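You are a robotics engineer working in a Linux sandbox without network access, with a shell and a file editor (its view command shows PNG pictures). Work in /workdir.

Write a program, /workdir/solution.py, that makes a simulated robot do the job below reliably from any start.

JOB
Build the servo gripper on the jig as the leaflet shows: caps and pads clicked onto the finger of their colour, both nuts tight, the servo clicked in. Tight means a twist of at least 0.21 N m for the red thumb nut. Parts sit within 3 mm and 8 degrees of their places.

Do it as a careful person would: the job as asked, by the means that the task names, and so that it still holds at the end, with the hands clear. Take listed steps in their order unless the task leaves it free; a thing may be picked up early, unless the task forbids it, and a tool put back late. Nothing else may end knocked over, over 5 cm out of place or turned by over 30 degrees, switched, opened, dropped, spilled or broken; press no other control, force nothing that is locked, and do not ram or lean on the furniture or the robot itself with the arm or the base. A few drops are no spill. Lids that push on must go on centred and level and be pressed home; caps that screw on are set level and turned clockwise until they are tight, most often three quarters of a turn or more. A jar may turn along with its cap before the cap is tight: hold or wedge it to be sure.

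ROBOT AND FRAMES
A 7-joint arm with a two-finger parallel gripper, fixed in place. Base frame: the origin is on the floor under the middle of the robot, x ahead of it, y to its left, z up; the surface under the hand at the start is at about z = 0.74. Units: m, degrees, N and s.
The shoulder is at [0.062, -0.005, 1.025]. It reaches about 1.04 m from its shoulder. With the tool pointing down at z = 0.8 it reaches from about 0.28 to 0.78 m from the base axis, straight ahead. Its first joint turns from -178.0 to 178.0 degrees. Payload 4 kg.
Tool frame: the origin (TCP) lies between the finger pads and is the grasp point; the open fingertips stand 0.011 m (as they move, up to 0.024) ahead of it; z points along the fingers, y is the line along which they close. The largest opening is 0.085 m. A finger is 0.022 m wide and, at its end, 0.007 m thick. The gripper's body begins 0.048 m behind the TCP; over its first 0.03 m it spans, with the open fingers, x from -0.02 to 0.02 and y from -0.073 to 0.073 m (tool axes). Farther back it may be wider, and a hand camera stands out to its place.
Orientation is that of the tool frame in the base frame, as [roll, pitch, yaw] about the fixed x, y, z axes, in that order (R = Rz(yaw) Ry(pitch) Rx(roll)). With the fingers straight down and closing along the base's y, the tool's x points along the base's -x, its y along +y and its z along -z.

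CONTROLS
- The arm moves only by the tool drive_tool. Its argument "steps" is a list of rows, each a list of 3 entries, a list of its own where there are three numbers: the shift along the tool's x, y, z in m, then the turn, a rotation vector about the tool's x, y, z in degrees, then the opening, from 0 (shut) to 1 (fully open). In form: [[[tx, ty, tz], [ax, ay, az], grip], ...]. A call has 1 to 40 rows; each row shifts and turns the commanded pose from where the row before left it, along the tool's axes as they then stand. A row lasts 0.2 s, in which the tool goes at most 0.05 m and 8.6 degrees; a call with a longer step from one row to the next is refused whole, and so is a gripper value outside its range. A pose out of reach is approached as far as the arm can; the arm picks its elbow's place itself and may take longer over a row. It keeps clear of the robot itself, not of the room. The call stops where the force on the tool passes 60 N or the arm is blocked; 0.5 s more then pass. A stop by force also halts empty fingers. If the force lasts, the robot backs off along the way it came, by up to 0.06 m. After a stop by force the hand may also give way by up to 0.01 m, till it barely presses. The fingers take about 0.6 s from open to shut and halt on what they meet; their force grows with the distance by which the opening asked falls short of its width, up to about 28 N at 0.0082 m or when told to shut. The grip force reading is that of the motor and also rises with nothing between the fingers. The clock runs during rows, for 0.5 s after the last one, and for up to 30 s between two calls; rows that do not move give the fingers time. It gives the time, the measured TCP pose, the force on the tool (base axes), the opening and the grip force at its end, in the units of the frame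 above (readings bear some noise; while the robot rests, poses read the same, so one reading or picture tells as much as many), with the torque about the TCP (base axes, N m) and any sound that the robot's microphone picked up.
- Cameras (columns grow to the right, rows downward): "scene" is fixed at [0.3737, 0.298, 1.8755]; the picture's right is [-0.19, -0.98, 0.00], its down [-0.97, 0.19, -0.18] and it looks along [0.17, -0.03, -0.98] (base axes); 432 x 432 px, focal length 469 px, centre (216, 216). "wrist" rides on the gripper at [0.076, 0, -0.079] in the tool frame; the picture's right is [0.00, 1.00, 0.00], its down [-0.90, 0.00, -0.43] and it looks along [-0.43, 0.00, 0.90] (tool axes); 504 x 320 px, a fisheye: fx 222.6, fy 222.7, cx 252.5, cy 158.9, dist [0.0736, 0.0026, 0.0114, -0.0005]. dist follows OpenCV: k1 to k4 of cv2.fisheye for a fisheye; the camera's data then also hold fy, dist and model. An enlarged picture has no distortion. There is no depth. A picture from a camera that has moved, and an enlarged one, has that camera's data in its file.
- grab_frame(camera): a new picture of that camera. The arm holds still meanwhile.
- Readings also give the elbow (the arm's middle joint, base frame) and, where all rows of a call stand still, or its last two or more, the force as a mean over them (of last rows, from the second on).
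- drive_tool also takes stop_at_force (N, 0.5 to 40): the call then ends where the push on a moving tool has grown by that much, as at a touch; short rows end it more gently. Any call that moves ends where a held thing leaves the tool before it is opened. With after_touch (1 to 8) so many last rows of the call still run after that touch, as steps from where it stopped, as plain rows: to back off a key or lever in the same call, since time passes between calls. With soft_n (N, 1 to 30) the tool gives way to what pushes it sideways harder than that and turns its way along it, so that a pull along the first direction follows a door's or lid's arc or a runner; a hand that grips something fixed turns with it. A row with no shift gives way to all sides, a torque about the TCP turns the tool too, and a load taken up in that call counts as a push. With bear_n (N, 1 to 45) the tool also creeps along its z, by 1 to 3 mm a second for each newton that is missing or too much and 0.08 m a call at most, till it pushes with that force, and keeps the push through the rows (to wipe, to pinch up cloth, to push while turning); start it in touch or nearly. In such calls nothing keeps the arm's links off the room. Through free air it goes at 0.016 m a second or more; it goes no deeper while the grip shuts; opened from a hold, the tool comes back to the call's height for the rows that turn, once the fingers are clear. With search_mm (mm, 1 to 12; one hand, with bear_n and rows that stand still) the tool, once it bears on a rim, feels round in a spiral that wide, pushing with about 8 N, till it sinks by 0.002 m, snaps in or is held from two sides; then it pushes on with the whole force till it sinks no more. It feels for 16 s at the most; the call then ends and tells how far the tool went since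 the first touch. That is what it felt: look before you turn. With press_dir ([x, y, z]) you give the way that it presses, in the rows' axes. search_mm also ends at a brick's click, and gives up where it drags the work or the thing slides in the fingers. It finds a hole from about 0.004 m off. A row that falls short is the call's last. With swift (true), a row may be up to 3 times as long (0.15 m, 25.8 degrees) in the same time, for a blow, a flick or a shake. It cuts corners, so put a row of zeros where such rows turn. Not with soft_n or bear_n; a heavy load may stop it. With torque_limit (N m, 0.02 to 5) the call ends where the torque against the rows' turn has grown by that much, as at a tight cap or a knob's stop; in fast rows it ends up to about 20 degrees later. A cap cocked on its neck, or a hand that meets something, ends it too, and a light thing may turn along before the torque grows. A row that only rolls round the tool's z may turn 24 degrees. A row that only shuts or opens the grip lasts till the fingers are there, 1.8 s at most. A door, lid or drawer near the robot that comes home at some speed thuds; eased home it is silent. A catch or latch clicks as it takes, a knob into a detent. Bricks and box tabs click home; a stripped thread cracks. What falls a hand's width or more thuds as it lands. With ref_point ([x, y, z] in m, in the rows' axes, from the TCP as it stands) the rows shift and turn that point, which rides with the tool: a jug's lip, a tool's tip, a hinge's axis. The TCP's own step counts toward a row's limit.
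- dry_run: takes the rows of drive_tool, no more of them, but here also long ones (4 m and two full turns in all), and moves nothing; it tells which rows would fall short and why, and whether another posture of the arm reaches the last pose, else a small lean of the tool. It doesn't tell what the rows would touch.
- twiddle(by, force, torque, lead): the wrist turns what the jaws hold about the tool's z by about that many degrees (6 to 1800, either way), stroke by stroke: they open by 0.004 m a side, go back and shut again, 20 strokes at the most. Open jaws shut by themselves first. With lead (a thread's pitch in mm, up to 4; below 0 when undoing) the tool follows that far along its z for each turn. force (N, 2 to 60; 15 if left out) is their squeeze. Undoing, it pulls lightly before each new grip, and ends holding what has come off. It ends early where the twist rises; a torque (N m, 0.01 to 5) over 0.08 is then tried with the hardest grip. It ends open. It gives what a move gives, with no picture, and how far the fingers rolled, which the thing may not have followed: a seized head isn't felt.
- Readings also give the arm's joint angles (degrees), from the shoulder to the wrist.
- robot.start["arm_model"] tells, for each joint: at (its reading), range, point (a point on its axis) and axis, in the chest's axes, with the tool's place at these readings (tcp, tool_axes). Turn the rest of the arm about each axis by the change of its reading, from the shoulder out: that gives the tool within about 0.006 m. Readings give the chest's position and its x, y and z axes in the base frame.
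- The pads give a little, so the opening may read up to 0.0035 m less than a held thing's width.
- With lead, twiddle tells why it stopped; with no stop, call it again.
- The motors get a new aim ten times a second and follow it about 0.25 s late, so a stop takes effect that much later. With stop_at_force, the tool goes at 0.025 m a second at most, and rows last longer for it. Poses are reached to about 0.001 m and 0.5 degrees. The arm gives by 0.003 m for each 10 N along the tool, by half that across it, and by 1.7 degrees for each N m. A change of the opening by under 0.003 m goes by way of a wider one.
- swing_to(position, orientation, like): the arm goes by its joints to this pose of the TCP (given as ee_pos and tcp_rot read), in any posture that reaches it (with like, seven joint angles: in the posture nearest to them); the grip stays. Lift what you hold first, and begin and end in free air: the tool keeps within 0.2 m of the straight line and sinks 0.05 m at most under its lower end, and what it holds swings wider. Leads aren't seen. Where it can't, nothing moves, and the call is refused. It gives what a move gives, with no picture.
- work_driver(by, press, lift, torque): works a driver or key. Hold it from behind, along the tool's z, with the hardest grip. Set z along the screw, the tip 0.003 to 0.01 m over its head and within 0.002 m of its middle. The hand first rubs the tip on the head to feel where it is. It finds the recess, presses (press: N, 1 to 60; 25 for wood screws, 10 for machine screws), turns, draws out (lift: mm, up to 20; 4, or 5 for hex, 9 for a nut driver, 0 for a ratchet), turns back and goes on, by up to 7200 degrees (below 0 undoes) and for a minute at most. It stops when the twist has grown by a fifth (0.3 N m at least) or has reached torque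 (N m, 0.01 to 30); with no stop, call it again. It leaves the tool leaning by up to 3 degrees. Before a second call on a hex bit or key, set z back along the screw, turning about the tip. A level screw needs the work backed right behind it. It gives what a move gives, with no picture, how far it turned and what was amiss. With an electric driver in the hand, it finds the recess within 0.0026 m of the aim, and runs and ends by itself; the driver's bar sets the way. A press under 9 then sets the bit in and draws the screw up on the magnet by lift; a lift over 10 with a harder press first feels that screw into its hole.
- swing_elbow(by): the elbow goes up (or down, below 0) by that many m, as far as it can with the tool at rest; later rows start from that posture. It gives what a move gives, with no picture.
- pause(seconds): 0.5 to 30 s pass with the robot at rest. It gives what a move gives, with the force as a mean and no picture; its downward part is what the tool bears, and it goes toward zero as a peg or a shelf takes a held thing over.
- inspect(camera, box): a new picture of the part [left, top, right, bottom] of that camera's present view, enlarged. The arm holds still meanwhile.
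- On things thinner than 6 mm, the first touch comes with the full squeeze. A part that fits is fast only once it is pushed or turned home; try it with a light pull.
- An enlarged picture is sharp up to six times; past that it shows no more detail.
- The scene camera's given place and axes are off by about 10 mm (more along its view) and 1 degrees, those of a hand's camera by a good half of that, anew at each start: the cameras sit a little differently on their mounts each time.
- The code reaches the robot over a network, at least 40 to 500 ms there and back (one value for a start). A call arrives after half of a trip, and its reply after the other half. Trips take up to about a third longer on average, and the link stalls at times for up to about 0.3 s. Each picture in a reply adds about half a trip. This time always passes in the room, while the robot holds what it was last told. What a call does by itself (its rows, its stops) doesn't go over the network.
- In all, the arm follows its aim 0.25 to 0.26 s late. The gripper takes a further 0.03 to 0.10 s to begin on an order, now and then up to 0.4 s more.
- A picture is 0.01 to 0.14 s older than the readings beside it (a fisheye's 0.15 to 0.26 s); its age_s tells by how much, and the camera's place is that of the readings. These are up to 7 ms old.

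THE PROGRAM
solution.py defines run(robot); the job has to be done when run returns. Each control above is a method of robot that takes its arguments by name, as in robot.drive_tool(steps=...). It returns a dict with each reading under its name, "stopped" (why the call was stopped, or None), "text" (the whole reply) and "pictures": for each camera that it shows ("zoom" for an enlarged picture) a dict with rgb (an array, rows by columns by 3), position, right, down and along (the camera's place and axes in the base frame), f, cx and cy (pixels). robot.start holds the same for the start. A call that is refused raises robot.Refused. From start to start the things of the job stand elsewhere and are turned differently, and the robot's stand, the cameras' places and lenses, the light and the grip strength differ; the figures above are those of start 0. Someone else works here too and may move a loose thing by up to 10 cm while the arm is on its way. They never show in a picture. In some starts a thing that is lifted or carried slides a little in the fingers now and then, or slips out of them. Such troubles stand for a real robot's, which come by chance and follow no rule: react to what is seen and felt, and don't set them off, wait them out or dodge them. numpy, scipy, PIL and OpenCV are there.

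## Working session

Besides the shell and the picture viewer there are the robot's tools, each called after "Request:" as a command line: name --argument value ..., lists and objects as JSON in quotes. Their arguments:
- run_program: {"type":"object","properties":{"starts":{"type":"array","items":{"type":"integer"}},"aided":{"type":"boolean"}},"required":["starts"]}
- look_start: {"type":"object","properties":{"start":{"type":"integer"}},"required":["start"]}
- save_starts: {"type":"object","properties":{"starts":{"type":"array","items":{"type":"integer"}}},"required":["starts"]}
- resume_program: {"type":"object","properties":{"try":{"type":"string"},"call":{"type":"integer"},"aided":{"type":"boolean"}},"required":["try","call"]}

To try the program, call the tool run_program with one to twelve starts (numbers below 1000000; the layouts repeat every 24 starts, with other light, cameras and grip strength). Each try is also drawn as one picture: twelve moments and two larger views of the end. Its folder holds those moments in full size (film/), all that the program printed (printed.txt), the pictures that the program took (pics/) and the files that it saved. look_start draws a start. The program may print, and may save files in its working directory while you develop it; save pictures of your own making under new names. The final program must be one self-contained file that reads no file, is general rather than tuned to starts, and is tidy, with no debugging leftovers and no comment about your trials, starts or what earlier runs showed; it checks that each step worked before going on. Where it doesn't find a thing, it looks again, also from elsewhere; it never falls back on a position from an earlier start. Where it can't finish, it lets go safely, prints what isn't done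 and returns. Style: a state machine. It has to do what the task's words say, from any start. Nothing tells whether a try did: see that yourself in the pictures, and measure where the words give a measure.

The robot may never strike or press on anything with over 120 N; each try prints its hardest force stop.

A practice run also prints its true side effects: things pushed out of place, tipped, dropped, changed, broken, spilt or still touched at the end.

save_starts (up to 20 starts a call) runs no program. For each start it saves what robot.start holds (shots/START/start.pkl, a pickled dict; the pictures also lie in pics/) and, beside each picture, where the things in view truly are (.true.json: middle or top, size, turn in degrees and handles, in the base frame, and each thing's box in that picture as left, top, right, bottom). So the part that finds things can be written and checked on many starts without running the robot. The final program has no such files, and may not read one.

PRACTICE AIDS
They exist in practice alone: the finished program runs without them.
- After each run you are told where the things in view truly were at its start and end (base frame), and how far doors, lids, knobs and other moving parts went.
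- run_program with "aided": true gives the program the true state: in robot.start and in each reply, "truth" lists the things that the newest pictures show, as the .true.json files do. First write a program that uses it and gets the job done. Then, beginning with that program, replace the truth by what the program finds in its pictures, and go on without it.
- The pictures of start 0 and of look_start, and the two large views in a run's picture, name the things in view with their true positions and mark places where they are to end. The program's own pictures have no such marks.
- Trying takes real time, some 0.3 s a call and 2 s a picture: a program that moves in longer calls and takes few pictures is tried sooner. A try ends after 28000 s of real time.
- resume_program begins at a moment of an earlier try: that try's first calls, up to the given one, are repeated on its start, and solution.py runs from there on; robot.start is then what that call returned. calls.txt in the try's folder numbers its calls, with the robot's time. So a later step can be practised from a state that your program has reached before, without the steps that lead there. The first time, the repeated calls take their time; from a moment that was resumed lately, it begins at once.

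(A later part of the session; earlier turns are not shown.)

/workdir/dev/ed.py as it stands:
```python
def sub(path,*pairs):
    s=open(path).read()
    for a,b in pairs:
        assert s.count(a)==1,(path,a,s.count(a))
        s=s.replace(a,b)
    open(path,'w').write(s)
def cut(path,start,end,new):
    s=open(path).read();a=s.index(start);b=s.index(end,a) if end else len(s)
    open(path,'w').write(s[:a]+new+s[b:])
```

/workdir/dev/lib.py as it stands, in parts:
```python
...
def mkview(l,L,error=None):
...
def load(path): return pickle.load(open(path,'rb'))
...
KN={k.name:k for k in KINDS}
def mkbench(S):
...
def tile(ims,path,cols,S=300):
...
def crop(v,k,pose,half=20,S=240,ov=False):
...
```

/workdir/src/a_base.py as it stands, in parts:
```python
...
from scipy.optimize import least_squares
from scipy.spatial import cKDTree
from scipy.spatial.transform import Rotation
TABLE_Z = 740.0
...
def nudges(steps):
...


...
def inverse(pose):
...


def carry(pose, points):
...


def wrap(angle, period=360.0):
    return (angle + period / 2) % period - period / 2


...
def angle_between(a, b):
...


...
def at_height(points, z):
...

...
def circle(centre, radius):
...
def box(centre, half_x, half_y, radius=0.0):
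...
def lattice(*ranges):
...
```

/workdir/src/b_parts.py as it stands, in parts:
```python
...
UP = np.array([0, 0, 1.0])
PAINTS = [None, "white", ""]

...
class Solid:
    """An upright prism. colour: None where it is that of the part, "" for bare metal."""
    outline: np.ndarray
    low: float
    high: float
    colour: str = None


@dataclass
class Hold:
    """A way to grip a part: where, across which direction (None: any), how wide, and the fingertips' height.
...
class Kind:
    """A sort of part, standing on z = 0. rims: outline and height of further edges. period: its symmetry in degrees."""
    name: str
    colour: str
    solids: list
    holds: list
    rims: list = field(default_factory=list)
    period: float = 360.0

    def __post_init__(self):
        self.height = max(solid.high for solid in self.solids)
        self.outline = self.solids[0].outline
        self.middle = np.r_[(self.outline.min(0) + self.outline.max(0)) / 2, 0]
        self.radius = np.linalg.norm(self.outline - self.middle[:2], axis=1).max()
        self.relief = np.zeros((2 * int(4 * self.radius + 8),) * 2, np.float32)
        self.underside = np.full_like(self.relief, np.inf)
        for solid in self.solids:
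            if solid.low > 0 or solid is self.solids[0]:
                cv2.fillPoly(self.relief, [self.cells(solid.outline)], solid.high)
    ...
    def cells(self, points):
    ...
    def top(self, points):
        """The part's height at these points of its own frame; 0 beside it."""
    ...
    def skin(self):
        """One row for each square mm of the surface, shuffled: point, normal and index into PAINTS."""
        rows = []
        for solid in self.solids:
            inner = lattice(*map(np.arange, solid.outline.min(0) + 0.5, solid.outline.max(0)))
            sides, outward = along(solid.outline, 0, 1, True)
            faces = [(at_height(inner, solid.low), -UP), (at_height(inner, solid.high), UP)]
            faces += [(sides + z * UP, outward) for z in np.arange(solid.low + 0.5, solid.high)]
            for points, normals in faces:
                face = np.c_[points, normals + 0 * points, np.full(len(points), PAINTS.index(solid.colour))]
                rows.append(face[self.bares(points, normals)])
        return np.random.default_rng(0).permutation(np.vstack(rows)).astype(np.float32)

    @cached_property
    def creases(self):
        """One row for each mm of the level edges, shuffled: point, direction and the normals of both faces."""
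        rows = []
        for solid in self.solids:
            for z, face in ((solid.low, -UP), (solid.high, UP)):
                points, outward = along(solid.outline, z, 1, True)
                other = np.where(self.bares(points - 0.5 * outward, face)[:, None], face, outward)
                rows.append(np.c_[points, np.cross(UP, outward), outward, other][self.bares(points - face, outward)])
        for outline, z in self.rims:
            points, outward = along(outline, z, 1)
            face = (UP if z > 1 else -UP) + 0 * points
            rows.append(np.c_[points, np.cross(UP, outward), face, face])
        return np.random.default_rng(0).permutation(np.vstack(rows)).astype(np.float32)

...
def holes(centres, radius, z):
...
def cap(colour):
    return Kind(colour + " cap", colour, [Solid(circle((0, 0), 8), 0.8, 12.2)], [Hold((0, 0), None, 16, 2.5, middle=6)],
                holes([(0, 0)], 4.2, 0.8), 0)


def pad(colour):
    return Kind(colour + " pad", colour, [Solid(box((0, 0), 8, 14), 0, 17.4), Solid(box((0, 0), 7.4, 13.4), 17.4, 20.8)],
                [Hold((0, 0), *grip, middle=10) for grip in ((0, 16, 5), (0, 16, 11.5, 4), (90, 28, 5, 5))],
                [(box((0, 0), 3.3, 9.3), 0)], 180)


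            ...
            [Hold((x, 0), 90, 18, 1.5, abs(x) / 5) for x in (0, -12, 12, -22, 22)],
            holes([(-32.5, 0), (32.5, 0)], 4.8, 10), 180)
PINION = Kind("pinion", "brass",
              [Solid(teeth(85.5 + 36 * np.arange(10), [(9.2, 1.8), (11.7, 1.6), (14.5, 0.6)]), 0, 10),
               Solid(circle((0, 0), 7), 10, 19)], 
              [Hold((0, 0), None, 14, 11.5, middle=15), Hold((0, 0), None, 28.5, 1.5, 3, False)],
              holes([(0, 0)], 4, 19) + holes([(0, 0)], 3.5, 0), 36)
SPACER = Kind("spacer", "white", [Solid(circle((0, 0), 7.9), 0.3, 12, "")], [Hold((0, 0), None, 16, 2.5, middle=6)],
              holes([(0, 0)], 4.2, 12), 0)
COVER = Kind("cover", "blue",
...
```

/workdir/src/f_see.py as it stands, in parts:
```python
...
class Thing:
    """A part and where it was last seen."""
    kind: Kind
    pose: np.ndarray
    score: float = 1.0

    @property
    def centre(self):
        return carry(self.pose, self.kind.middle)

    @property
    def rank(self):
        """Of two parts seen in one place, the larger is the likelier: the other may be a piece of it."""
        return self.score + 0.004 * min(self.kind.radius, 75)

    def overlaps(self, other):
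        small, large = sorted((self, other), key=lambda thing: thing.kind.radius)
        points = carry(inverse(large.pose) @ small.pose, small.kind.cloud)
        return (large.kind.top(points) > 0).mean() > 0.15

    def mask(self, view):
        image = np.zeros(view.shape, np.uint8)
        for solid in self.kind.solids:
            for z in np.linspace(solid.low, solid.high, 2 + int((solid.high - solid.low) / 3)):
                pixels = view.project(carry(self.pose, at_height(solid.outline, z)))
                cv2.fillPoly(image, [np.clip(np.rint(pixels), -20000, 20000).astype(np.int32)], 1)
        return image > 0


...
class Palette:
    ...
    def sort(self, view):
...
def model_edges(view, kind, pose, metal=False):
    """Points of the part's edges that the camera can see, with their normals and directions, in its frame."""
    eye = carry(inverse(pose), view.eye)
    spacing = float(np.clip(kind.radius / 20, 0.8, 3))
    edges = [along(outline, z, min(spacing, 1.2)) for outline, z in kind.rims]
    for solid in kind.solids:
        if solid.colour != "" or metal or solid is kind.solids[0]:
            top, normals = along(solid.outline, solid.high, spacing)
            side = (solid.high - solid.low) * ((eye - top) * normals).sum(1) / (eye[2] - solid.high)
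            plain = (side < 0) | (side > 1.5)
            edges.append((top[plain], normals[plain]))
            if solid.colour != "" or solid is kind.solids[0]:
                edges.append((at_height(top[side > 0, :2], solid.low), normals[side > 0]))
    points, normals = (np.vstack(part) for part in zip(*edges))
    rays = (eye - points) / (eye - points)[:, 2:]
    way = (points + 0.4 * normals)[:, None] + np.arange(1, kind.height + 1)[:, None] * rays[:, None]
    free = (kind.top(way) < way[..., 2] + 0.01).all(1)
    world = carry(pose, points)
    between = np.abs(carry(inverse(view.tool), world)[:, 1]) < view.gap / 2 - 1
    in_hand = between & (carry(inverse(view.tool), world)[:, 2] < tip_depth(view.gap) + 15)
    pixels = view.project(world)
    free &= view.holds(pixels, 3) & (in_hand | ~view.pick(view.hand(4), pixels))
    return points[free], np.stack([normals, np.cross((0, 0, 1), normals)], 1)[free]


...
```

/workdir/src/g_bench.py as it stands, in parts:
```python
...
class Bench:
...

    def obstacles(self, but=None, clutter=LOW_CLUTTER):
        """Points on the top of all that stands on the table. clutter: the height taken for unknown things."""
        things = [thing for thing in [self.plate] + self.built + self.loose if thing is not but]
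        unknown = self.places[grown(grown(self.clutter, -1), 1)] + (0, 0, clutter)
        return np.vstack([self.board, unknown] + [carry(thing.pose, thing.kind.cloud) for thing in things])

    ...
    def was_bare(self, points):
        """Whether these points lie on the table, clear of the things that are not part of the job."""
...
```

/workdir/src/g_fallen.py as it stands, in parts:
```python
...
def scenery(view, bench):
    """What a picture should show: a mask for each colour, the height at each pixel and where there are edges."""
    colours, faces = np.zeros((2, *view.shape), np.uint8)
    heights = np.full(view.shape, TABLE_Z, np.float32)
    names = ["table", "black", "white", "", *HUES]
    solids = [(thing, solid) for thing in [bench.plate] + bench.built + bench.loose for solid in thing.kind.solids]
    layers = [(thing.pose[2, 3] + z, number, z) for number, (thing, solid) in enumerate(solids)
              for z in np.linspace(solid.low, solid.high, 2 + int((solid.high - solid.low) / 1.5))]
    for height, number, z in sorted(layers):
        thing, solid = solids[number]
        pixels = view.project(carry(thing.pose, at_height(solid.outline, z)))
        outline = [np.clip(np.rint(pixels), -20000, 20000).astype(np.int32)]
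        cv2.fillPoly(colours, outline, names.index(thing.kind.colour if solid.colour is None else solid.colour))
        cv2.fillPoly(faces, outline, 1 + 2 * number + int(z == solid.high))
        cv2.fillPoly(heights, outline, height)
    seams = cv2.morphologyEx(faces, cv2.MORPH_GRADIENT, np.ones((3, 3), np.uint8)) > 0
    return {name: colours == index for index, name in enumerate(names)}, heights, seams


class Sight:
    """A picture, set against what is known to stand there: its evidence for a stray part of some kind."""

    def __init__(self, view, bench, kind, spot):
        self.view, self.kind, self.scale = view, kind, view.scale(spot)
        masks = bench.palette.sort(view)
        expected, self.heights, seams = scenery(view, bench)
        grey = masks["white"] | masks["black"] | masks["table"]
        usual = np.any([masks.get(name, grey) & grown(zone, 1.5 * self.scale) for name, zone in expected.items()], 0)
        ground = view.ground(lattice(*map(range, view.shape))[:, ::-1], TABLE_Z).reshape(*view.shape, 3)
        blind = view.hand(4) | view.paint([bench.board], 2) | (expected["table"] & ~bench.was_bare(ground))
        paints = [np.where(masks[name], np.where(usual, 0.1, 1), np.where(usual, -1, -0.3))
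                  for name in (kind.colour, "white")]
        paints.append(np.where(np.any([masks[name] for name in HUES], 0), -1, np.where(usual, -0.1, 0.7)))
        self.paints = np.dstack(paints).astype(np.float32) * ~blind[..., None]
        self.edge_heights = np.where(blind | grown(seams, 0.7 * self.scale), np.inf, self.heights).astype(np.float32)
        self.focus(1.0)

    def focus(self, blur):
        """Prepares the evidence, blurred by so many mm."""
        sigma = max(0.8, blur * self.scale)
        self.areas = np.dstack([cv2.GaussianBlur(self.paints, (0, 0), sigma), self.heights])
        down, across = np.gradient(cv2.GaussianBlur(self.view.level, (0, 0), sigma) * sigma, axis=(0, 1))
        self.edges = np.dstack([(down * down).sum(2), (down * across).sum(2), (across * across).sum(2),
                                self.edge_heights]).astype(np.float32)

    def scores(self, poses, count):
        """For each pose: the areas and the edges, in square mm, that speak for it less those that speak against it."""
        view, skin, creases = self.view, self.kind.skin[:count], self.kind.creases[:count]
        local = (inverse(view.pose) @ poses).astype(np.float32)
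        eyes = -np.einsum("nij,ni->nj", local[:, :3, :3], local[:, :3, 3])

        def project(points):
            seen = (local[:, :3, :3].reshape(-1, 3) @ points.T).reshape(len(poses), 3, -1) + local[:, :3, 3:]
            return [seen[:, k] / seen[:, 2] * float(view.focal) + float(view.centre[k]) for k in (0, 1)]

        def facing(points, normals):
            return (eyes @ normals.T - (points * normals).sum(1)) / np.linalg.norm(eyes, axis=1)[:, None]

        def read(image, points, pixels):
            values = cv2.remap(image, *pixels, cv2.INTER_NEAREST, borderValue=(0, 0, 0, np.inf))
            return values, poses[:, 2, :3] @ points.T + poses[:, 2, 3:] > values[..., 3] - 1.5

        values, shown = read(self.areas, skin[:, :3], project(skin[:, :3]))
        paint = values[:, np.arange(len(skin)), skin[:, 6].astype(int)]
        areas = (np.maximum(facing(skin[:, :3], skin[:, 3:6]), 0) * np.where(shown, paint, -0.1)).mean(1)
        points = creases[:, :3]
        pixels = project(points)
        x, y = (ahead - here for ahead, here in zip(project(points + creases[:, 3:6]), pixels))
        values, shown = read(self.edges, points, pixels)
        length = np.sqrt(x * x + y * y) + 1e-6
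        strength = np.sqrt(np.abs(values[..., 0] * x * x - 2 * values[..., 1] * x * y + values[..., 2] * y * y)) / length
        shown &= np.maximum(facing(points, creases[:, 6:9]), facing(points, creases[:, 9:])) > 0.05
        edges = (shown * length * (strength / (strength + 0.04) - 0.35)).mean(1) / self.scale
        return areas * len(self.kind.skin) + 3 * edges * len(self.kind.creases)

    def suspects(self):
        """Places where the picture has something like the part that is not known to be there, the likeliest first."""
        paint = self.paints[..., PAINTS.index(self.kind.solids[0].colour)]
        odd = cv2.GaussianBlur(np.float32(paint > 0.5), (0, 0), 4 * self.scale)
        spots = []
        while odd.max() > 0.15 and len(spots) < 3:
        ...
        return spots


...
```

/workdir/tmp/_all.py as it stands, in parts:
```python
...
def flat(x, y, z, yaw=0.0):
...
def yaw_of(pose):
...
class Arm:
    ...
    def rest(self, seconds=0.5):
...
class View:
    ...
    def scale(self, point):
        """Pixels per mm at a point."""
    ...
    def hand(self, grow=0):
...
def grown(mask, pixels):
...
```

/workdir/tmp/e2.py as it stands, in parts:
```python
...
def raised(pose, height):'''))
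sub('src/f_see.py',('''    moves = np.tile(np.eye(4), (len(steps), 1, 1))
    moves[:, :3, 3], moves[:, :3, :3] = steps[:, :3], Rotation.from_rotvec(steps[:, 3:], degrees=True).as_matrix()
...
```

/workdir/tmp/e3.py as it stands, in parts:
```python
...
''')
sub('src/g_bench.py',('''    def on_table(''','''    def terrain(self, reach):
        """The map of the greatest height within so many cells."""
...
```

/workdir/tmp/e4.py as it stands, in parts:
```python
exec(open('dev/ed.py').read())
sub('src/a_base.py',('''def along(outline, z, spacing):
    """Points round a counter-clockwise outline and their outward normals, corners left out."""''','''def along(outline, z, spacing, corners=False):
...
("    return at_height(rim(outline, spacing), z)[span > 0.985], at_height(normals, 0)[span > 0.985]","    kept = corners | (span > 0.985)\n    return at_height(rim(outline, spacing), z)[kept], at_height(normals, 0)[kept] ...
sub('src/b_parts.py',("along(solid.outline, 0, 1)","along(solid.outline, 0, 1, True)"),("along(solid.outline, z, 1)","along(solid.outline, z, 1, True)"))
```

View /workdir/tmp/o.png

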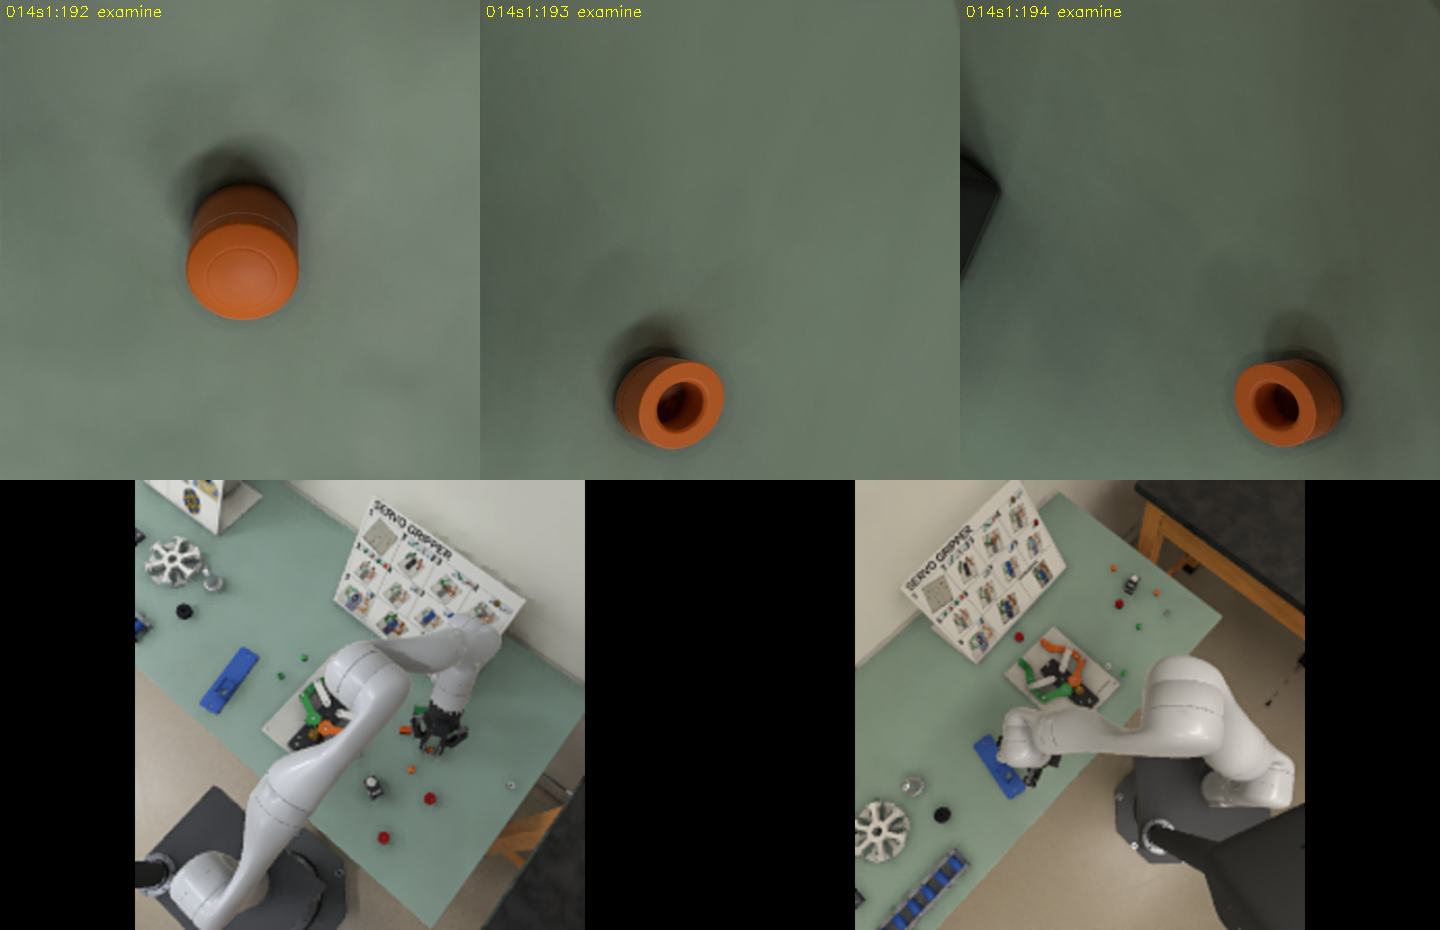

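```bash
cd /workdir && cp -r src tmp/src_014 && cat > tmp/e1.py <<'E'
exec(open('/workdir/dev/ed.py').read())
sub('src/a_base.py',("from scipy.spatial import cKDTree","from scipy.spatial import ConvexHull, cKDTree"),
("def wrap(angle, period=360.0):",'''def carry_all(poses, points):
    """The x, y and z of the points, one row for each pose."""
    moved = (poses[:, :3, :3].reshape(-1, 3) @ points.T).reshape(len(poses), 3, -1) + poses[:, :3, 3:]
    return moved[:, 0], moved[:, 1], moved[:, 2]


def wrap(angle, period=360.0):'''))
sub('src/b_parts.py',
('PAINTS = [None, "white", ""]','PAINTS = [None, "white", "", "hole"]'),
('''    """An upright prism. colour: None where it is that of the part, "" for bare metal."""''','''    """An upright prism. colour: None where it is that of the part, "" for bare metal. sharp: it shows its edges."""'''),
('''    colour: str = None

''','''    colour: str = None
    sharp: bool = True

'''),
('''    """A sort of part, standing on z = 0. rims: outline and height of further edges. period: its symmetry in degrees."""''',
'''    """A sort of part, standing on z = 0.

    rims: the outline and the height of each hole's mouth. period: its symmetry about z, in degrees.
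    reversible: it is the same upside down.
    """'''),
('''    period: float = 360.0

''','''    period: float = 360.0
    reversible: bool = False

'''),
('''        return np.random.default_rng(0).permutation(np.vstack(rows)).astype(np.float32)

    @cached_property
    def creases''','''        rows = np.random.default_rng(0).permutation(np.vstack(rows)).astype(np.float32)
        for outline, z in self.rims:
            mouth = cv2.fillPoly(np.zeros_like(self.relief), [self.cells(outline)], 1)[tuple(self.cells(rows).T[::-1])]
            rows[(mouth > 0) & (np.abs(rows[:, 2] - z) < 0.1), 6] = PAINTS.index("hole")
        return rows

    @cached_property
    def core(self):
        return self.skin[:, :3].mean(0)

    @cached_property
    def rests(self):
        """The directions of the part's frame that can point up while it lies on a level surface."""
        corners = np.vstack([at_height(s.outline, z) for s in self.solids for z in (s.low, s.high)])
        planes = ConvexHull(corners - self.core).equations
        feet = -planes[:, 3:] * planes[:, :3]
        return -planes[(feet @ planes[:, :3].T + planes[:, 3]).max(1) < 0.01, :3]

    @cached_property
    def creases'''),
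('''            for z, face in ((solid.low, -UP), (solid.high, UP)):''','''            for z, face in ((solid.low, -UP), (solid.high, UP)) if solid.sharp else ():'''),
('''    return Kind(colour + " cap", colour, [Solid(circle((0, 0), 8), 0.8, 12.2)], [Hold((0, 0), None, 16, 2.5, middle=6)],
                holes([(0, 0)], 4.2, 0.8), 0)''','''    solids = [Solid(circle((0, 0), 8), 0.8, 12.2), Solid(circle((0, 0), 5.8), 12.2, 13.8, sharp=False)]
    return Kind(colour + " cap", colour, solids, [Hold((0, 0), None, 16, 2.5, middle=6)], holes([(0, 0)], 4.3, 0.8), 0)'''),
('''    return Kind(colour + " pad", colour, [Solid(box((0, 0), 8, 14), 0, 17.4), Solid(box((0, 0), 7.4, 13.4), 17.4, 20.8)],
                [Hold((0, 0), *grip, middle=10) for grip in ((0, 16, 5), (0, 16, 11.5, 4), (90, 28, 5, 5))],
                [(box((0, 0), 3.3, 9.3), 0)], 180)''','''    solids = [Solid(box((0, 0), 8, 14), 0, 17.4), Solid(box((0, 0), 7.4, 13.4), 17.4, 20.8)]
    holds = [Hold((0, 0), *grip, middle=10) for grip in ((0, 16, 5), (0, 16, 11.5, 4), (90, 28, 5, 5))]
    return Kind(colour + " pad", colour, solids, holds, [(box((0, 0), 3.3, 9.3), 0)], 180)'''),
("holes([(-32.5, 0), (32.5, 0)], 4.8, 10), 180)","[hole for z in (0, 10) for hole in holes([(-32.5, 0), (32.5, 0)], 4.8, z)], 180, True)"),
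("holes([(0, 0)], 4.2, 12), 0)","holes([(0, 0)], 4.2, 12) + holes([(0, 0)], 4.2, 0.3), 0, True)"),
("10, 19)], \n","10, 19)],\n"),
)
sub('src/f_see.py',('''        if solid.colour != "" or metal or solid is kind.solids[0]:
            top''','''        if solid.sharp and (solid.colour != "" or metal or solid is kind.solids[0]):
            top'''))
sub('src/g_bench.py',('''    def obstacles(self, but=None''','''    @property
    def things(self):
        return [self.plate] + self.built + self.loose

    def obstacles(self, but=None'''),
("things = [thing for thing in [self.plate] + self.built + self.loose if thing is not but]","things = [thing for thing in self.things if thing is not but]"))
sub('src/g_fallen.py',("for thing in [bench.plate] + bench.built + bench.loose for solid","for thing in bench.things for solid"))
cut('src/g_fallen.py','class Sight:',None,'''class Sight:
    """A picture, set against what is known to stand there: its evidence for a stray part of some kind."""

    def __init__(self, view, bench, kind, spot):
        self.view, self.kind, self.scale = view, kind, view.scale(spot)
        masks = bench.palette.sort(view)
        expected, self.heights, seams = scenery(view, bench)
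        grey = masks["white"] | masks["black"] | masks["table"]
        usual = np.any([masks.get(name, grey) & grown(zone, 1.5 * self.scale) for name, zone in expected.items()], 0)
        ground = view.ground(lattice(*map(range, view.shape))[:, ::-1], TABLE_Z).reshape(*view.shape, 3)
        self.blind = view.hand(4) | view.paint([bench.board], 2) | (expected["table"] & ~bench.was_bare(ground))
        own, white = (np.where(masks[name], np.where(usual, 0.1, 1), np.where(usual, -1, -0.3))
                      for name in (kind.colour, "white"))
        level = cv2.GaussianBlur(view.level.mean(2), (0, 0), 0.8)
        around = cv2.morphologyEx(level * masks[kind.colour], cv2.MORPH_CLOSE, np.ones((int(9 * self.scale) | 1,) * 2))
        hollow = np.clip((around - level) / 0.3 - 0.2, 0, 1)
        hole = np.where(around > 0, 2 * hollow - 0.7, own)
        self.paints = np.dstack([own - 0.7 * hollow, white, hole]).astype(np.float32) * ~self.blind[..., None]
        self.stray = (own > 0.5) & ~self.blind
        self.edge_heights = np.where(self.blind | grown(seams, 0.7 * self.scale), np.inf, self.heights)

    def focus(self, blur):
        """Prepares the evidence, blurred by so many mm."""
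        sigma = max(0.8, blur * self.scale)
        self.areas = np.dstack([cv2.GaussianBlur(self.paints, (0, 0), sigma), self.heights])
        down, across = np.gradient(cv2.GaussianBlur(self.view.level, (0, 0), sigma) * sigma, axis=(0, 1))
        self.edges = np.dstack([(down * down).sum(2), (down * across).sum(2), (across * across).sum(2),
                                self.edge_heights]).astype(np.float32)

    def scores(self, poses, count):
        """For each pose: the areas and the edges, in square mm, that speak for it less those that speak against it."""
        view, skin, creases = self.view, self.kind.skin[:count], self.kind.creases[:count]
        local = inverse(view.pose).astype(np.float32) @ poses
        eyes = -np.einsum("nij,ni->nj", local[:, :3, :3], local[:, :3, 3])

        def project(points):
            x, y, z = carry_all(local, points)
            return x / z * float(view.focal) + float(view.centre[0]), y / z * float(view.focal) + float(view.centre[1])

        def facing(points, normals):
            return (eyes @ normals.T - (points * normals).sum(1)) / np.linalg.norm(eyes, axis=1)[:, None]

        def read(image, points, pixels):
            values = cv2.remap(image, *pixels, cv2.INTER_NEAREST, borderValue=(0, 0, 0, np.inf))
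            return values, poses[:, 2, :3] @ points.T + poses[:, 2, 3:] > values[..., 3] - 1.5

        values, shown = read(self.areas, skin[:, :3], project(skin[:, :3]))
        paint = values[:, np.arange(len(skin)), np.array([0, 1, 1, 2])[skin[:, 6].astype(int)]]
        mirrors_table = (skin[:, 6] == PAINTS.index("")) & (poses[:, 2, :3] @ skin[:, 3:6].T < 0.5)
        paint = np.where(shown, paint * ~mirrors_table, -0.1)
        areas = (np.maximum(facing(skin[:, :3], skin[:, 3:6]), 0) * paint).mean(1)
        points = creases[:, :3]
        pixels = project(points)
        x, y = (ahead - here for ahead, here in zip(project(points + creases[:, 3:6]), pixels))
        values, shown = read(self.edges, points, pixels)
        length = np.sqrt(x * x + y * y) + 1e-6
        slope = np.sqrt(np.abs(values[..., 0] * x * x - 2 * values[..., 1] * x * y + values[..., 2] * y * y)) / length
        shown &= np.maximum(facing(points, creases[:, 6:9]), facing(points, creases[:, 9:])) > 0.05
        edges = (shown * length * (slope / (slope + 0.04) - 0.35)).mean(1) / self.scale
        return areas * len(self.kind.skin) + 3 * edges * len(self.kind.creases)

    def spill(self, pose):
        """The share of the part's surroundings that has its colour too, though nothing known has."""
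        shape = grown(Thing(self.kind, pose).mask(self.view), 2.5 * self.scale)
        ring = grown(shape, 3 * self.scale) & ~shape
        return (ring & self.stray).sum() / max(ring.sum(), 1)

    def random_points(self, random, count):
        """Points of the scene, most of them where the part's colour strays."""
        weights = (self.stray / (self.stray.sum() + 50) + 0.5 * ~self.blind / self.blind.size + 1e-12).ravel()
        rows, columns = np.unravel_index(random.choice(weights.size, count, p=weights / weights.sum()), self.view.shape)
        return self.view.ground(np.c_[columns, rows], self.heights[rows, columns] + 10)


class Fall:
    """Finds the poses, resting on what is known to stand near a spot, in which pictures show a stray part."""

    def __init__(self, sights, bench, spot, reach):
        self.sights, self.kind, self.random = sights, sights[0].kind, np.random.default_rng(0)
        self.corner, self.size = spot[:2] - reach, self.kind.radius + 5
        grid = at_height(lattice(*[range(2 * reach)] * 2)[:, ::-1] + self.corner, 0)
        heights = np.full(len(grid), TABLE_Z)
        for thing in bench.things:
            tops = thing.kind.top(carry(inverse(thing.pose), grid))
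            heights = np.maximum(heights, (tops > 0) * (tops + thing.pose[2, 3]))
        heights = heights.reshape(2 * reach, -1)
        without_pins = ndimage.grey_opening(heights, 9)
        self.ground = np.float32(np.dstack([ndimage.minimum_filter(without_pins, 3), ndimage.maximum_filter(heights, 3)]))

    def clearances(self, poses, count):
        """For each pose: how deep the part sinks into the ground, how high it floats, and whether the ground is level."""
        x, y, z = carry_all(poses, np.vstack([self.kind.skin[:count, :3], self.kind.creases[:count, :3]]))
        ground = cv2.remap(self.ground, x - float(self.corner[0]), y - float(self.corner[1]), cv2.INTER_NEAREST,
                           borderMode=cv2.BORDER_REPLICATE)
        return (ground[..., 0] - z).max(1), (z - ground[..., 1]).min(1), np.ptp(ground[..., 1], axis=1) < 1

    def scores(self, poses, count):
        """For each pose: what the pictures have for it, less what a fall has against it; about 1 for a good fit."""
        kind, poses = self.kind, np.float32(poses)
        evidence = np.mean([sight.scores(poses, count) for sight in self.sights], 0) / (len(kind.skin) / 4)
        sunk, afloat, level = self.clearances(poses, count)
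        unsteady = np.degrees(np.arccos(np.clip((poses[:, 2, :3] @ kind.rests.T).max(1), -1, 1)))
        flipped = (poses[:, 2, 2] < 0) & (kind.radius > 30)
        return (evidence - 0.04 * np.clip(sunk - 0.5, 0, 12) - 0.025 * np.clip(afloat - 1, 0, 12) - 0.1 * flipped
                - np.minimum(0.015 * unsteady, np.where(level, 0.5, 0.08)))

    def guesses(self, count):
        """Random poses that touch the ground, most of them in attitudes of rest."""
        kind, random = self.kind, self.random
        ups = random.normal(size=(count, 3))
        share = random.random((count, 1))
        ups = np.where(share < 0.2, ups, np.where(share < 0.6, kind.rests[(ups @ kind.rests.T).argmax(1)], UP))
        ups += random.normal(size=(count, 3)) * np.where(share > 0.8, 0.15, 1e-3)
        axes = np.cross(ups, UP)
        sines = np.linalg.norm(axes, axis=1)[:, None]
        poses = nudges(np.c_[np.zeros((count, 5)), random.uniform(0, 360, count)])
        poses = poses @ nudges(np.c_[0 * axes, axes / sines * np.degrees(np.arctan2(sines, ups[:, 2:]))])
        anchors = kind.skin[random.integers(len(kind.skin), size=count), :3]
        points = self.sights[random.integers(len(self.sights))].random_points(random, count)
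        poses[:, :3, 3] = points - np.einsum("nij,nj->ni", poses[:, :3, :3], anchors)
        poses[:, 2, 3] += self.clearances(np.float32(poses), 100)[0]
        return poses

    def distinct(self, poses, scores, count, spread):
        """The best poses that differ from one another. spread: how much a turn counts, in mm."""
        axes = poses[:, :3, [2] if self.kind.period < 90 else [0, 2]].reshape(len(poses), -1)
        marks = np.c_[poses[:, :3, :3] @ self.kind.core + poses[:, :3, 3], spread * axes]
        kept, scores = [], scores.copy()
        while len(kept) < count and scores.max() > -np.inf:
            kept.append(scores.argmax())
            scores[np.linalg.norm(marks - marks[kept[-1]], axis=1) < (6 if spread else self.size)] = -np.inf
        return poses[kept]

    def climb(self, poses, blur, strides, count):
        """Improves each pose by random steps that get shorter."""
        for sight in self.sights:
            sight.focus(blur)
        for stride in strides:
            steps = self.random.normal(size=(24 * len(poses), 6)) * stride * np.repeat([0.7, 60 / self.size], 3)
            steps *= self.random.random(steps.shape) < 0.7
            steps[::2, 2:5] = steps[::24] = 0
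            tries, turns = np.repeat(poses, 24, 0), nudges(steps * (0, 0, 0, 1, 1, 1))[:, :3, :3]
            cores = tries[:, :3, :3] @ self.kind.core
            tries[:, :3, 3] += steps[:, :3] + cores - np.einsum("nij,nj->ni", turns, cores)
            tries[:, :3, :3] = turns @ tries[:, :3, :3]
            scores = self.scores(tries, count).reshape(-1, 24)
            poses = tries[24 * np.arange(len(poses)) + scores.argmax(1)]
        return poses, scores.max(1)

    def finds(self, count):
        """The best poses in so many different places, as things."""
        for sight in self.sights:
            sight.focus(2.0)
        batches = [self.guesses(3000) for _ in range(12)]
        fits = np.vstack(batches), np.concatenate([self.scores(poses, 80) for poses in batches])
        fits = self.climb(self.distinct(*fits, 100, self.size), 1.5, np.geomspace(4, 1.5, 6), 150)
        fits = self.climb(self.distinct(*fits, 30, self.size), 0.8, np.geomspace(2.5, 0.7, 8), 300)
        poses, scores = self.climb(self.distinct(*fits, 10, self.size), 0.4, np.geomspace(1.2, 0.25, 10), 800)
        scores -= [np.mean([sight.spill(pose) for sight in self.sights]) for pose in poses]
        return [Thing(self.kind, pose, self.scores(pose[None], 2000)[0]) for pose in self.distinct(poses, scores, count, 0)]
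''')
E
python3 tmp/e1.py && cat > tmp/g2.py <<'E'
__name__='x'
exec(open('/workdir/dev/lib.py').read())
def refit(L,i,b=None):
    f=L['fits'][i];k=KN[f['kind']];b=mkbench(f['snap'])
    ss=[Sight(mkview(L['log'][p],L),b,k,f['spot']) for p in f['pics']]
    F=Fall(ss,b,f['spot'],int(2*k.radius+80));t=F.finds(1)[0]
    return t,ss,F
def go(sel,path='tmp/o.png',cols=6,S=240):
    ims=[]
    for s,idx in sel:
        L=load(f'/workdir/runs/{s if isinstance(s,str) else "014_start%d"%s}/log.pkl')
        for i in idx:
            t0=time.time();t,ss,F=refit(L,i);k=t.kind
            txt=f"s{s} f{i} {t.score:.2f} {angle_between(t.pose[:3,2],UP):.0f}d z{carry(t.pose,k.core)[2]-740:.1f}"
            print(txt,k.name,f'spill {np.mean([x.spill(t.pose) for x in ss]):.2f} {time.time()-t0:.1f}s')
            for x in ss: ims.append((crop(x.view,k,t.pose,k.radius+10,S,True),txt))
        del L
    tile(ims,path,cols,S)
if sys.argv[1:]: go(eval(sys.argv[1]))
E
python3 tmp/g2.py "((1,(27,29,31,40)),(2,(19,21,41)),(8,(20,)),(9,(20,)),(10,(66,67)),(9,(44,)))"
```

```text
s1 f27 1.21 0d z14.0 green cap spill 0.00 7.8s
s1 f29 1.17 0d z6.2 green cap spill 0.00 7.9s
s1 f31 0.99 90d z7.8 green cap spill 0.00 7.4s
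s1 f40 0.96 0d z6.3 orange cap spill 0.00 7.5s
s2 f19 1.44 180d z6.7 green cap spill 0.00 8.3s
s2 f21 0.94 0d z6.2 green cap spill 0.00 6.9s
s2 f41 1.03 90d z7.8 orange cap spill 0.00 7.1s
s8 f20 1.29 147d z26.8 green cap spill 0.00 8.5s
s9 f20 1.12 90d z8.0 green cap spill 0.00 7.5s
s10 f66 0.80 90d z7.8 spacer spill 0.00 8.4s
s10 f67 0.81 90d z7.9 spacer spill 0.00 7.9s
s9 f44 0.67 179d z23.4 spacer spill 0.00 9.2s
```

View /workdir/tmp/o.png

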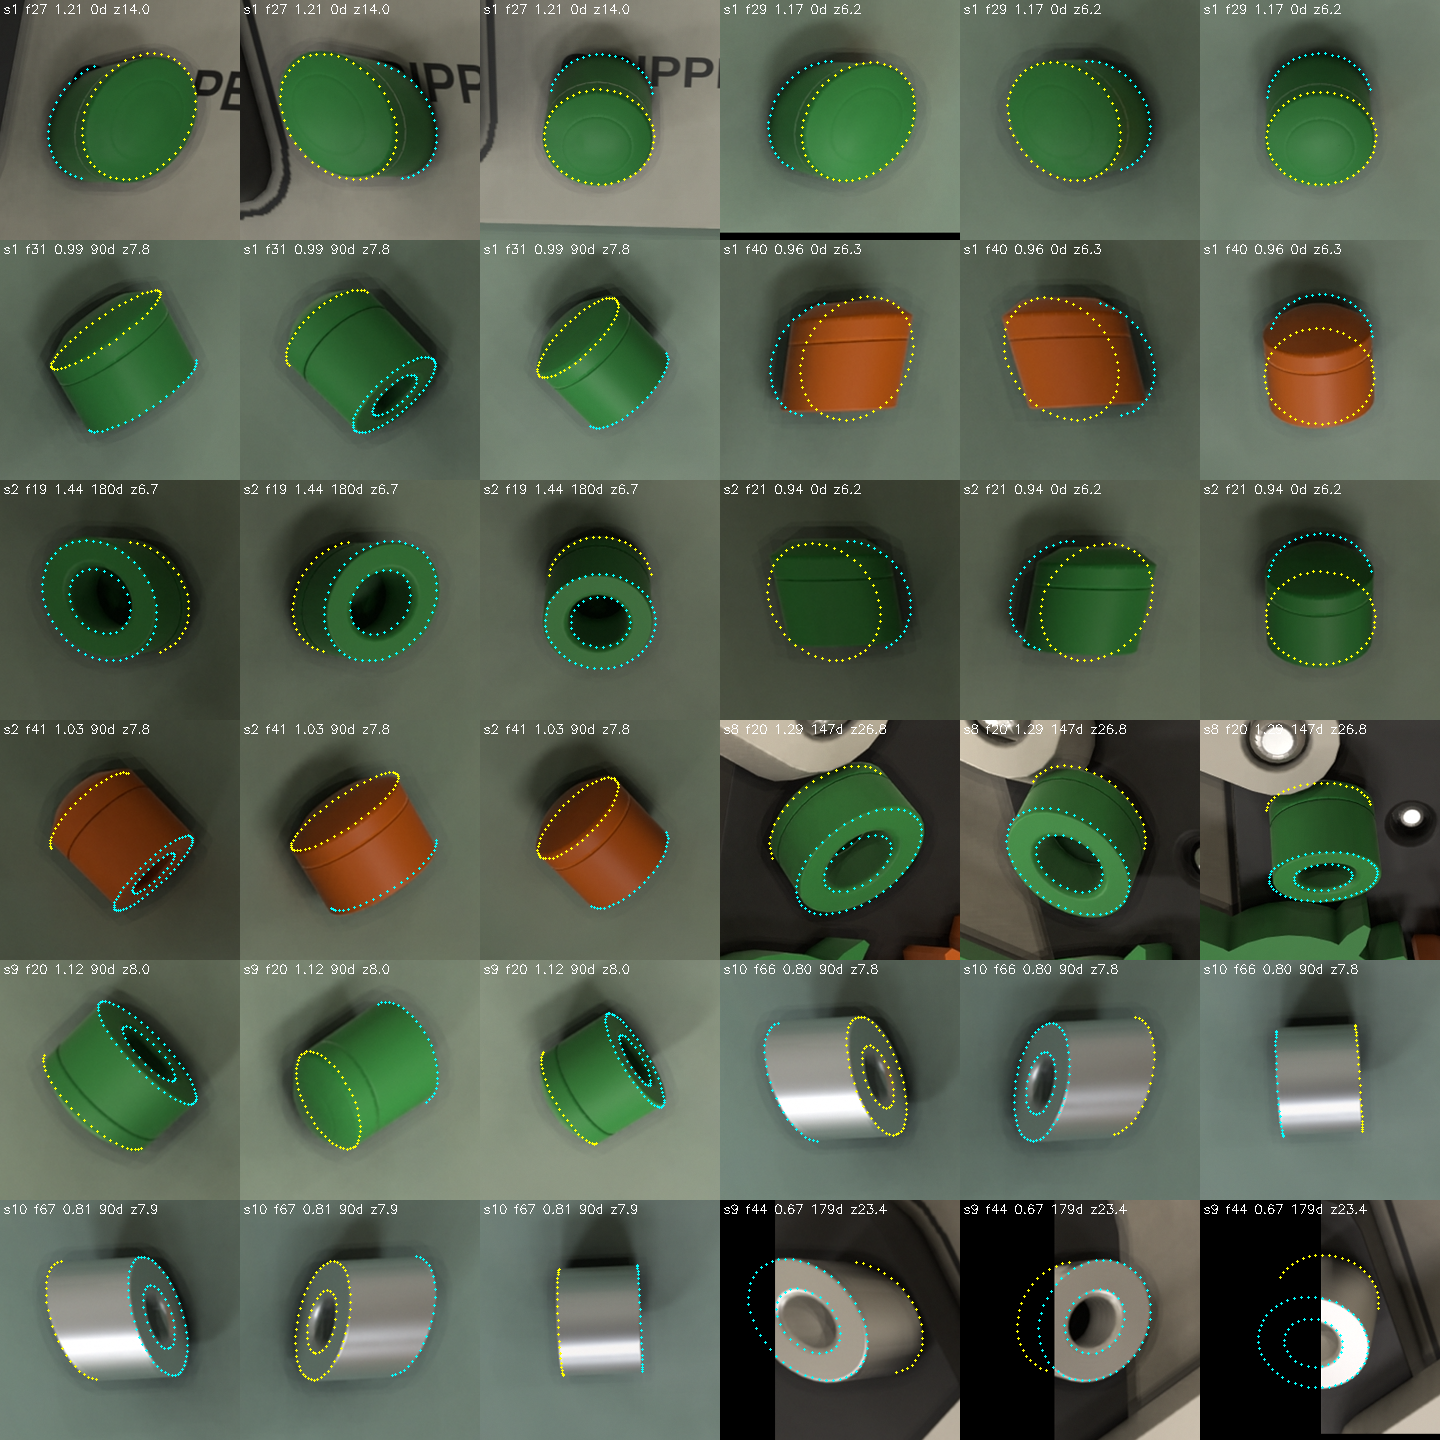

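```bash
cd /workdir && cat > tmp/g3.py <<'E'
import sys;A=sys.argv[1:];sys.argv=sys.argv[:1]
exec(open('/workdir/tmp/g2.py').read())
L=load(f'/workdir/runs/014_start{A[0]}/log.pkl')
t,ss,F=refit(L,int(A[1]));k=t.kind
flips=nudges(np.c_[np.zeros((24, 3)), Rotation.create_group("O").as_rotvec(degrees=True)])
P=t.pose@flat(*k.core)@flat(0,0,0,-yaw_of(t.pose)+yaw_of(ss[0].view.pose))@flips@flat(*-k.core)
P[:,2,3]+=F.clearances(np.float32(P),300)[0]
P,s=F.climb(P,0.8,np.geomspace(2.5,0.7,8),300);P,s=F.climb(P,0.4,np.geomspace(1.2,0.25,10),800)
P=F.distinct(P,s,6,F.size);ims=[]
for p in P:
    p32=np.float32(p[None]);print(f'{F.scores(p32,2000)[0]:.2f} tilt {angle_between(p[:3,2],UP):.0f}',np.round([x.scores(p32,2000)[0]/(len(k.skin)/4) for x in ss],2),np.round(F.clearances(p32,2000),1).T)
for p in P[:3]:
    for x in ss: ims.append(crop(x.view,k,p,k.radius+10,240,True))
for j in (0,2):
  for x in ss:
    v=x.view;rgb=v.rgb;v.rgb=np.repeat(np.clip(x.paints[...,j:j+1]*80+128,0,255),3,2);ims.append(crop(v,k,P[0],k.radius+10,240));v.rgb=rgb
tile(ims,'tmp/o.png',6,240)
E
python3 tmp/g3.py 1 40
```

```text
0.96 tilt 0 [0.96 0.91 1.02] [[-0.  0.  1.]]
0.93 tilt 90 [0.84 0.91 1.04] [[ 0.5 -0.5  1. ]]
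0.83 tilt 91 [0.89 0.74 0.93] [[ 0.2 -0.2  1. ]]
0.82 tilt 90 [0.78 0.83 0.87] [[ 0.7 -0.7  1. ]]
0.80 tilt 90 [0.77 0.83 0.81] [[ 0.5 -0.5  1. ]]
0.72 tilt 180 [0.69 0.59 0.87] [[ 0.5 -0.5  1. ]]
```

View /workdir/tmp/o.png

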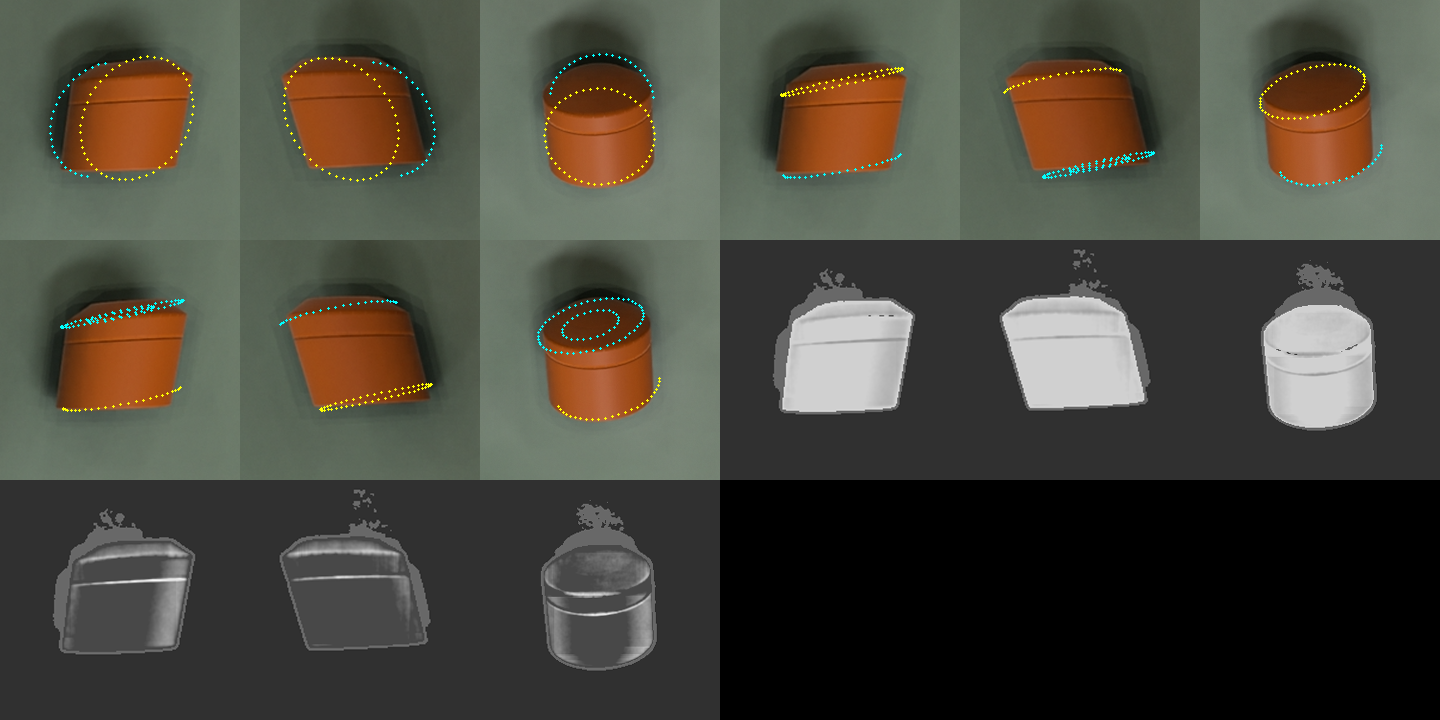

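```bash
cd /workdir && cat > tmp/e2.py <<'E'
exec(open('/workdir/dev/ed.py').read())
sub('src/b_parts.py',("Solid(circle((0, 0), 8), 0.8, 12.2), Solid","Solid(circle((0, 0), 8), 0.3, 12.2), Solid"),("holes([(0, 0)], 4.3, 0.8), 0)","holes([(0, 0)], 4.3, 0.3), 0)"))
sub('src/g_fallen.py',("np.where(usual, -1, -0.3))","np.where(usual, -1, -0.7))"),
("own - 0.7 * hollow","own - 0.4 * hollow"),
('''        down, across = np.gradient(cv2.GaussianBlur(self.view.level, (0, 0), sigma) * sigma, axis=(0, 1))
''','''        fine, coarse = (cv2.GaussianBlur(self.view.level, (0, 0), size * sigma) for size in (1, 2.5))
        down, across = np.gradient(1.6 * sigma * (fine - coarse), axis=(0, 1))
'''),
('''        shown &= np.maximum(facing(points, creases[:, 6:9]), facing(points, creases[:, 9:])) > 0.05
        edges = (shown * length * (slope / (slope + 0.04) - 0.35)).mean(1) / self.scale
''','''        length *= np.clip(4 * np.maximum(facing(points, creases[:, 6:9]), facing(points, creases[:, 9:])), 0, 1)
        edges = (shown * length * (slope / (slope + 0.04) - 0.4)).mean(1) / self.scale
'''),
("+ 3 * edges * len","+ 4 * edges * len"))
E
python3 tmp/e2.py; python3 tmp/g3.py 1 40; cp tmp/o.png tmp/o2.png;  python3 tmp/g3.py 2 21;  python3 tmp/g3.py 1 29
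```

```text
0.94 tilt 89 [0.85 0.85 1.16] [[ 0.5 -0.5  1. ]]
0.89 tilt 0 [0.87 0.76 1.04] [[-0.6  0.6  1. ]]
0.83 tilt 90 [0.77 0.76 0.99] [[-0.  0.  1.]]
0.73 tilt 90 [0.68 0.73 0.81] [[ 0.5 -0.5  1. ]]
0.73 tilt 90 [0.77 0.6  0.82] [[ 0.6 -0.6  1. ]]
0.62 tilt 180 [0.6  0.47 0.8 ] [[ 0.5 -0.5  1. ]]
0.89 tilt 90 [0.82 0.7  1.15] [[ 0.2 -0.2  1. ]]
0.82 tilt 90 [0.71 0.77 0.99] [[0. 0. 1.]]
0.83 tilt 1 [0.66 0.79 1.06] [[-0.8  0.8  1. ]]
0.68 tilt 90 [0.66 0.61 0.79] [[ 0.4 -0.4  1. ]]
0.66 tilt 89 [0.6  0.72 0.77] [[ 1. -1.  1.]]
0.51 tilt 180 [0.36 0.45 0.76] [[ 0.3 -0.3  1. ]]
1.16 tilt 0 [1.19 1.16 1.14] [[ 0.4 -0.4  1. ]]
0.83 tilt 90 [0.98 0.81 0.79] [[ 1.2 -1.2  1. ]]
0.82 tilt 90 [0.81 0.75 0.91] [[ 0.5 -0.5  1. ]]
0.80 tilt 91 [0.91 0.87 0.77] [[ 1.5 -1.5  1. ]]
0.79 tilt 180 [0.87 0.71 0.86] [[ 1. -1.  1.]]
0.81 tilt 90 [0.78 0.75 0.99] [[ 1.1 -1.1  1. ]]
```

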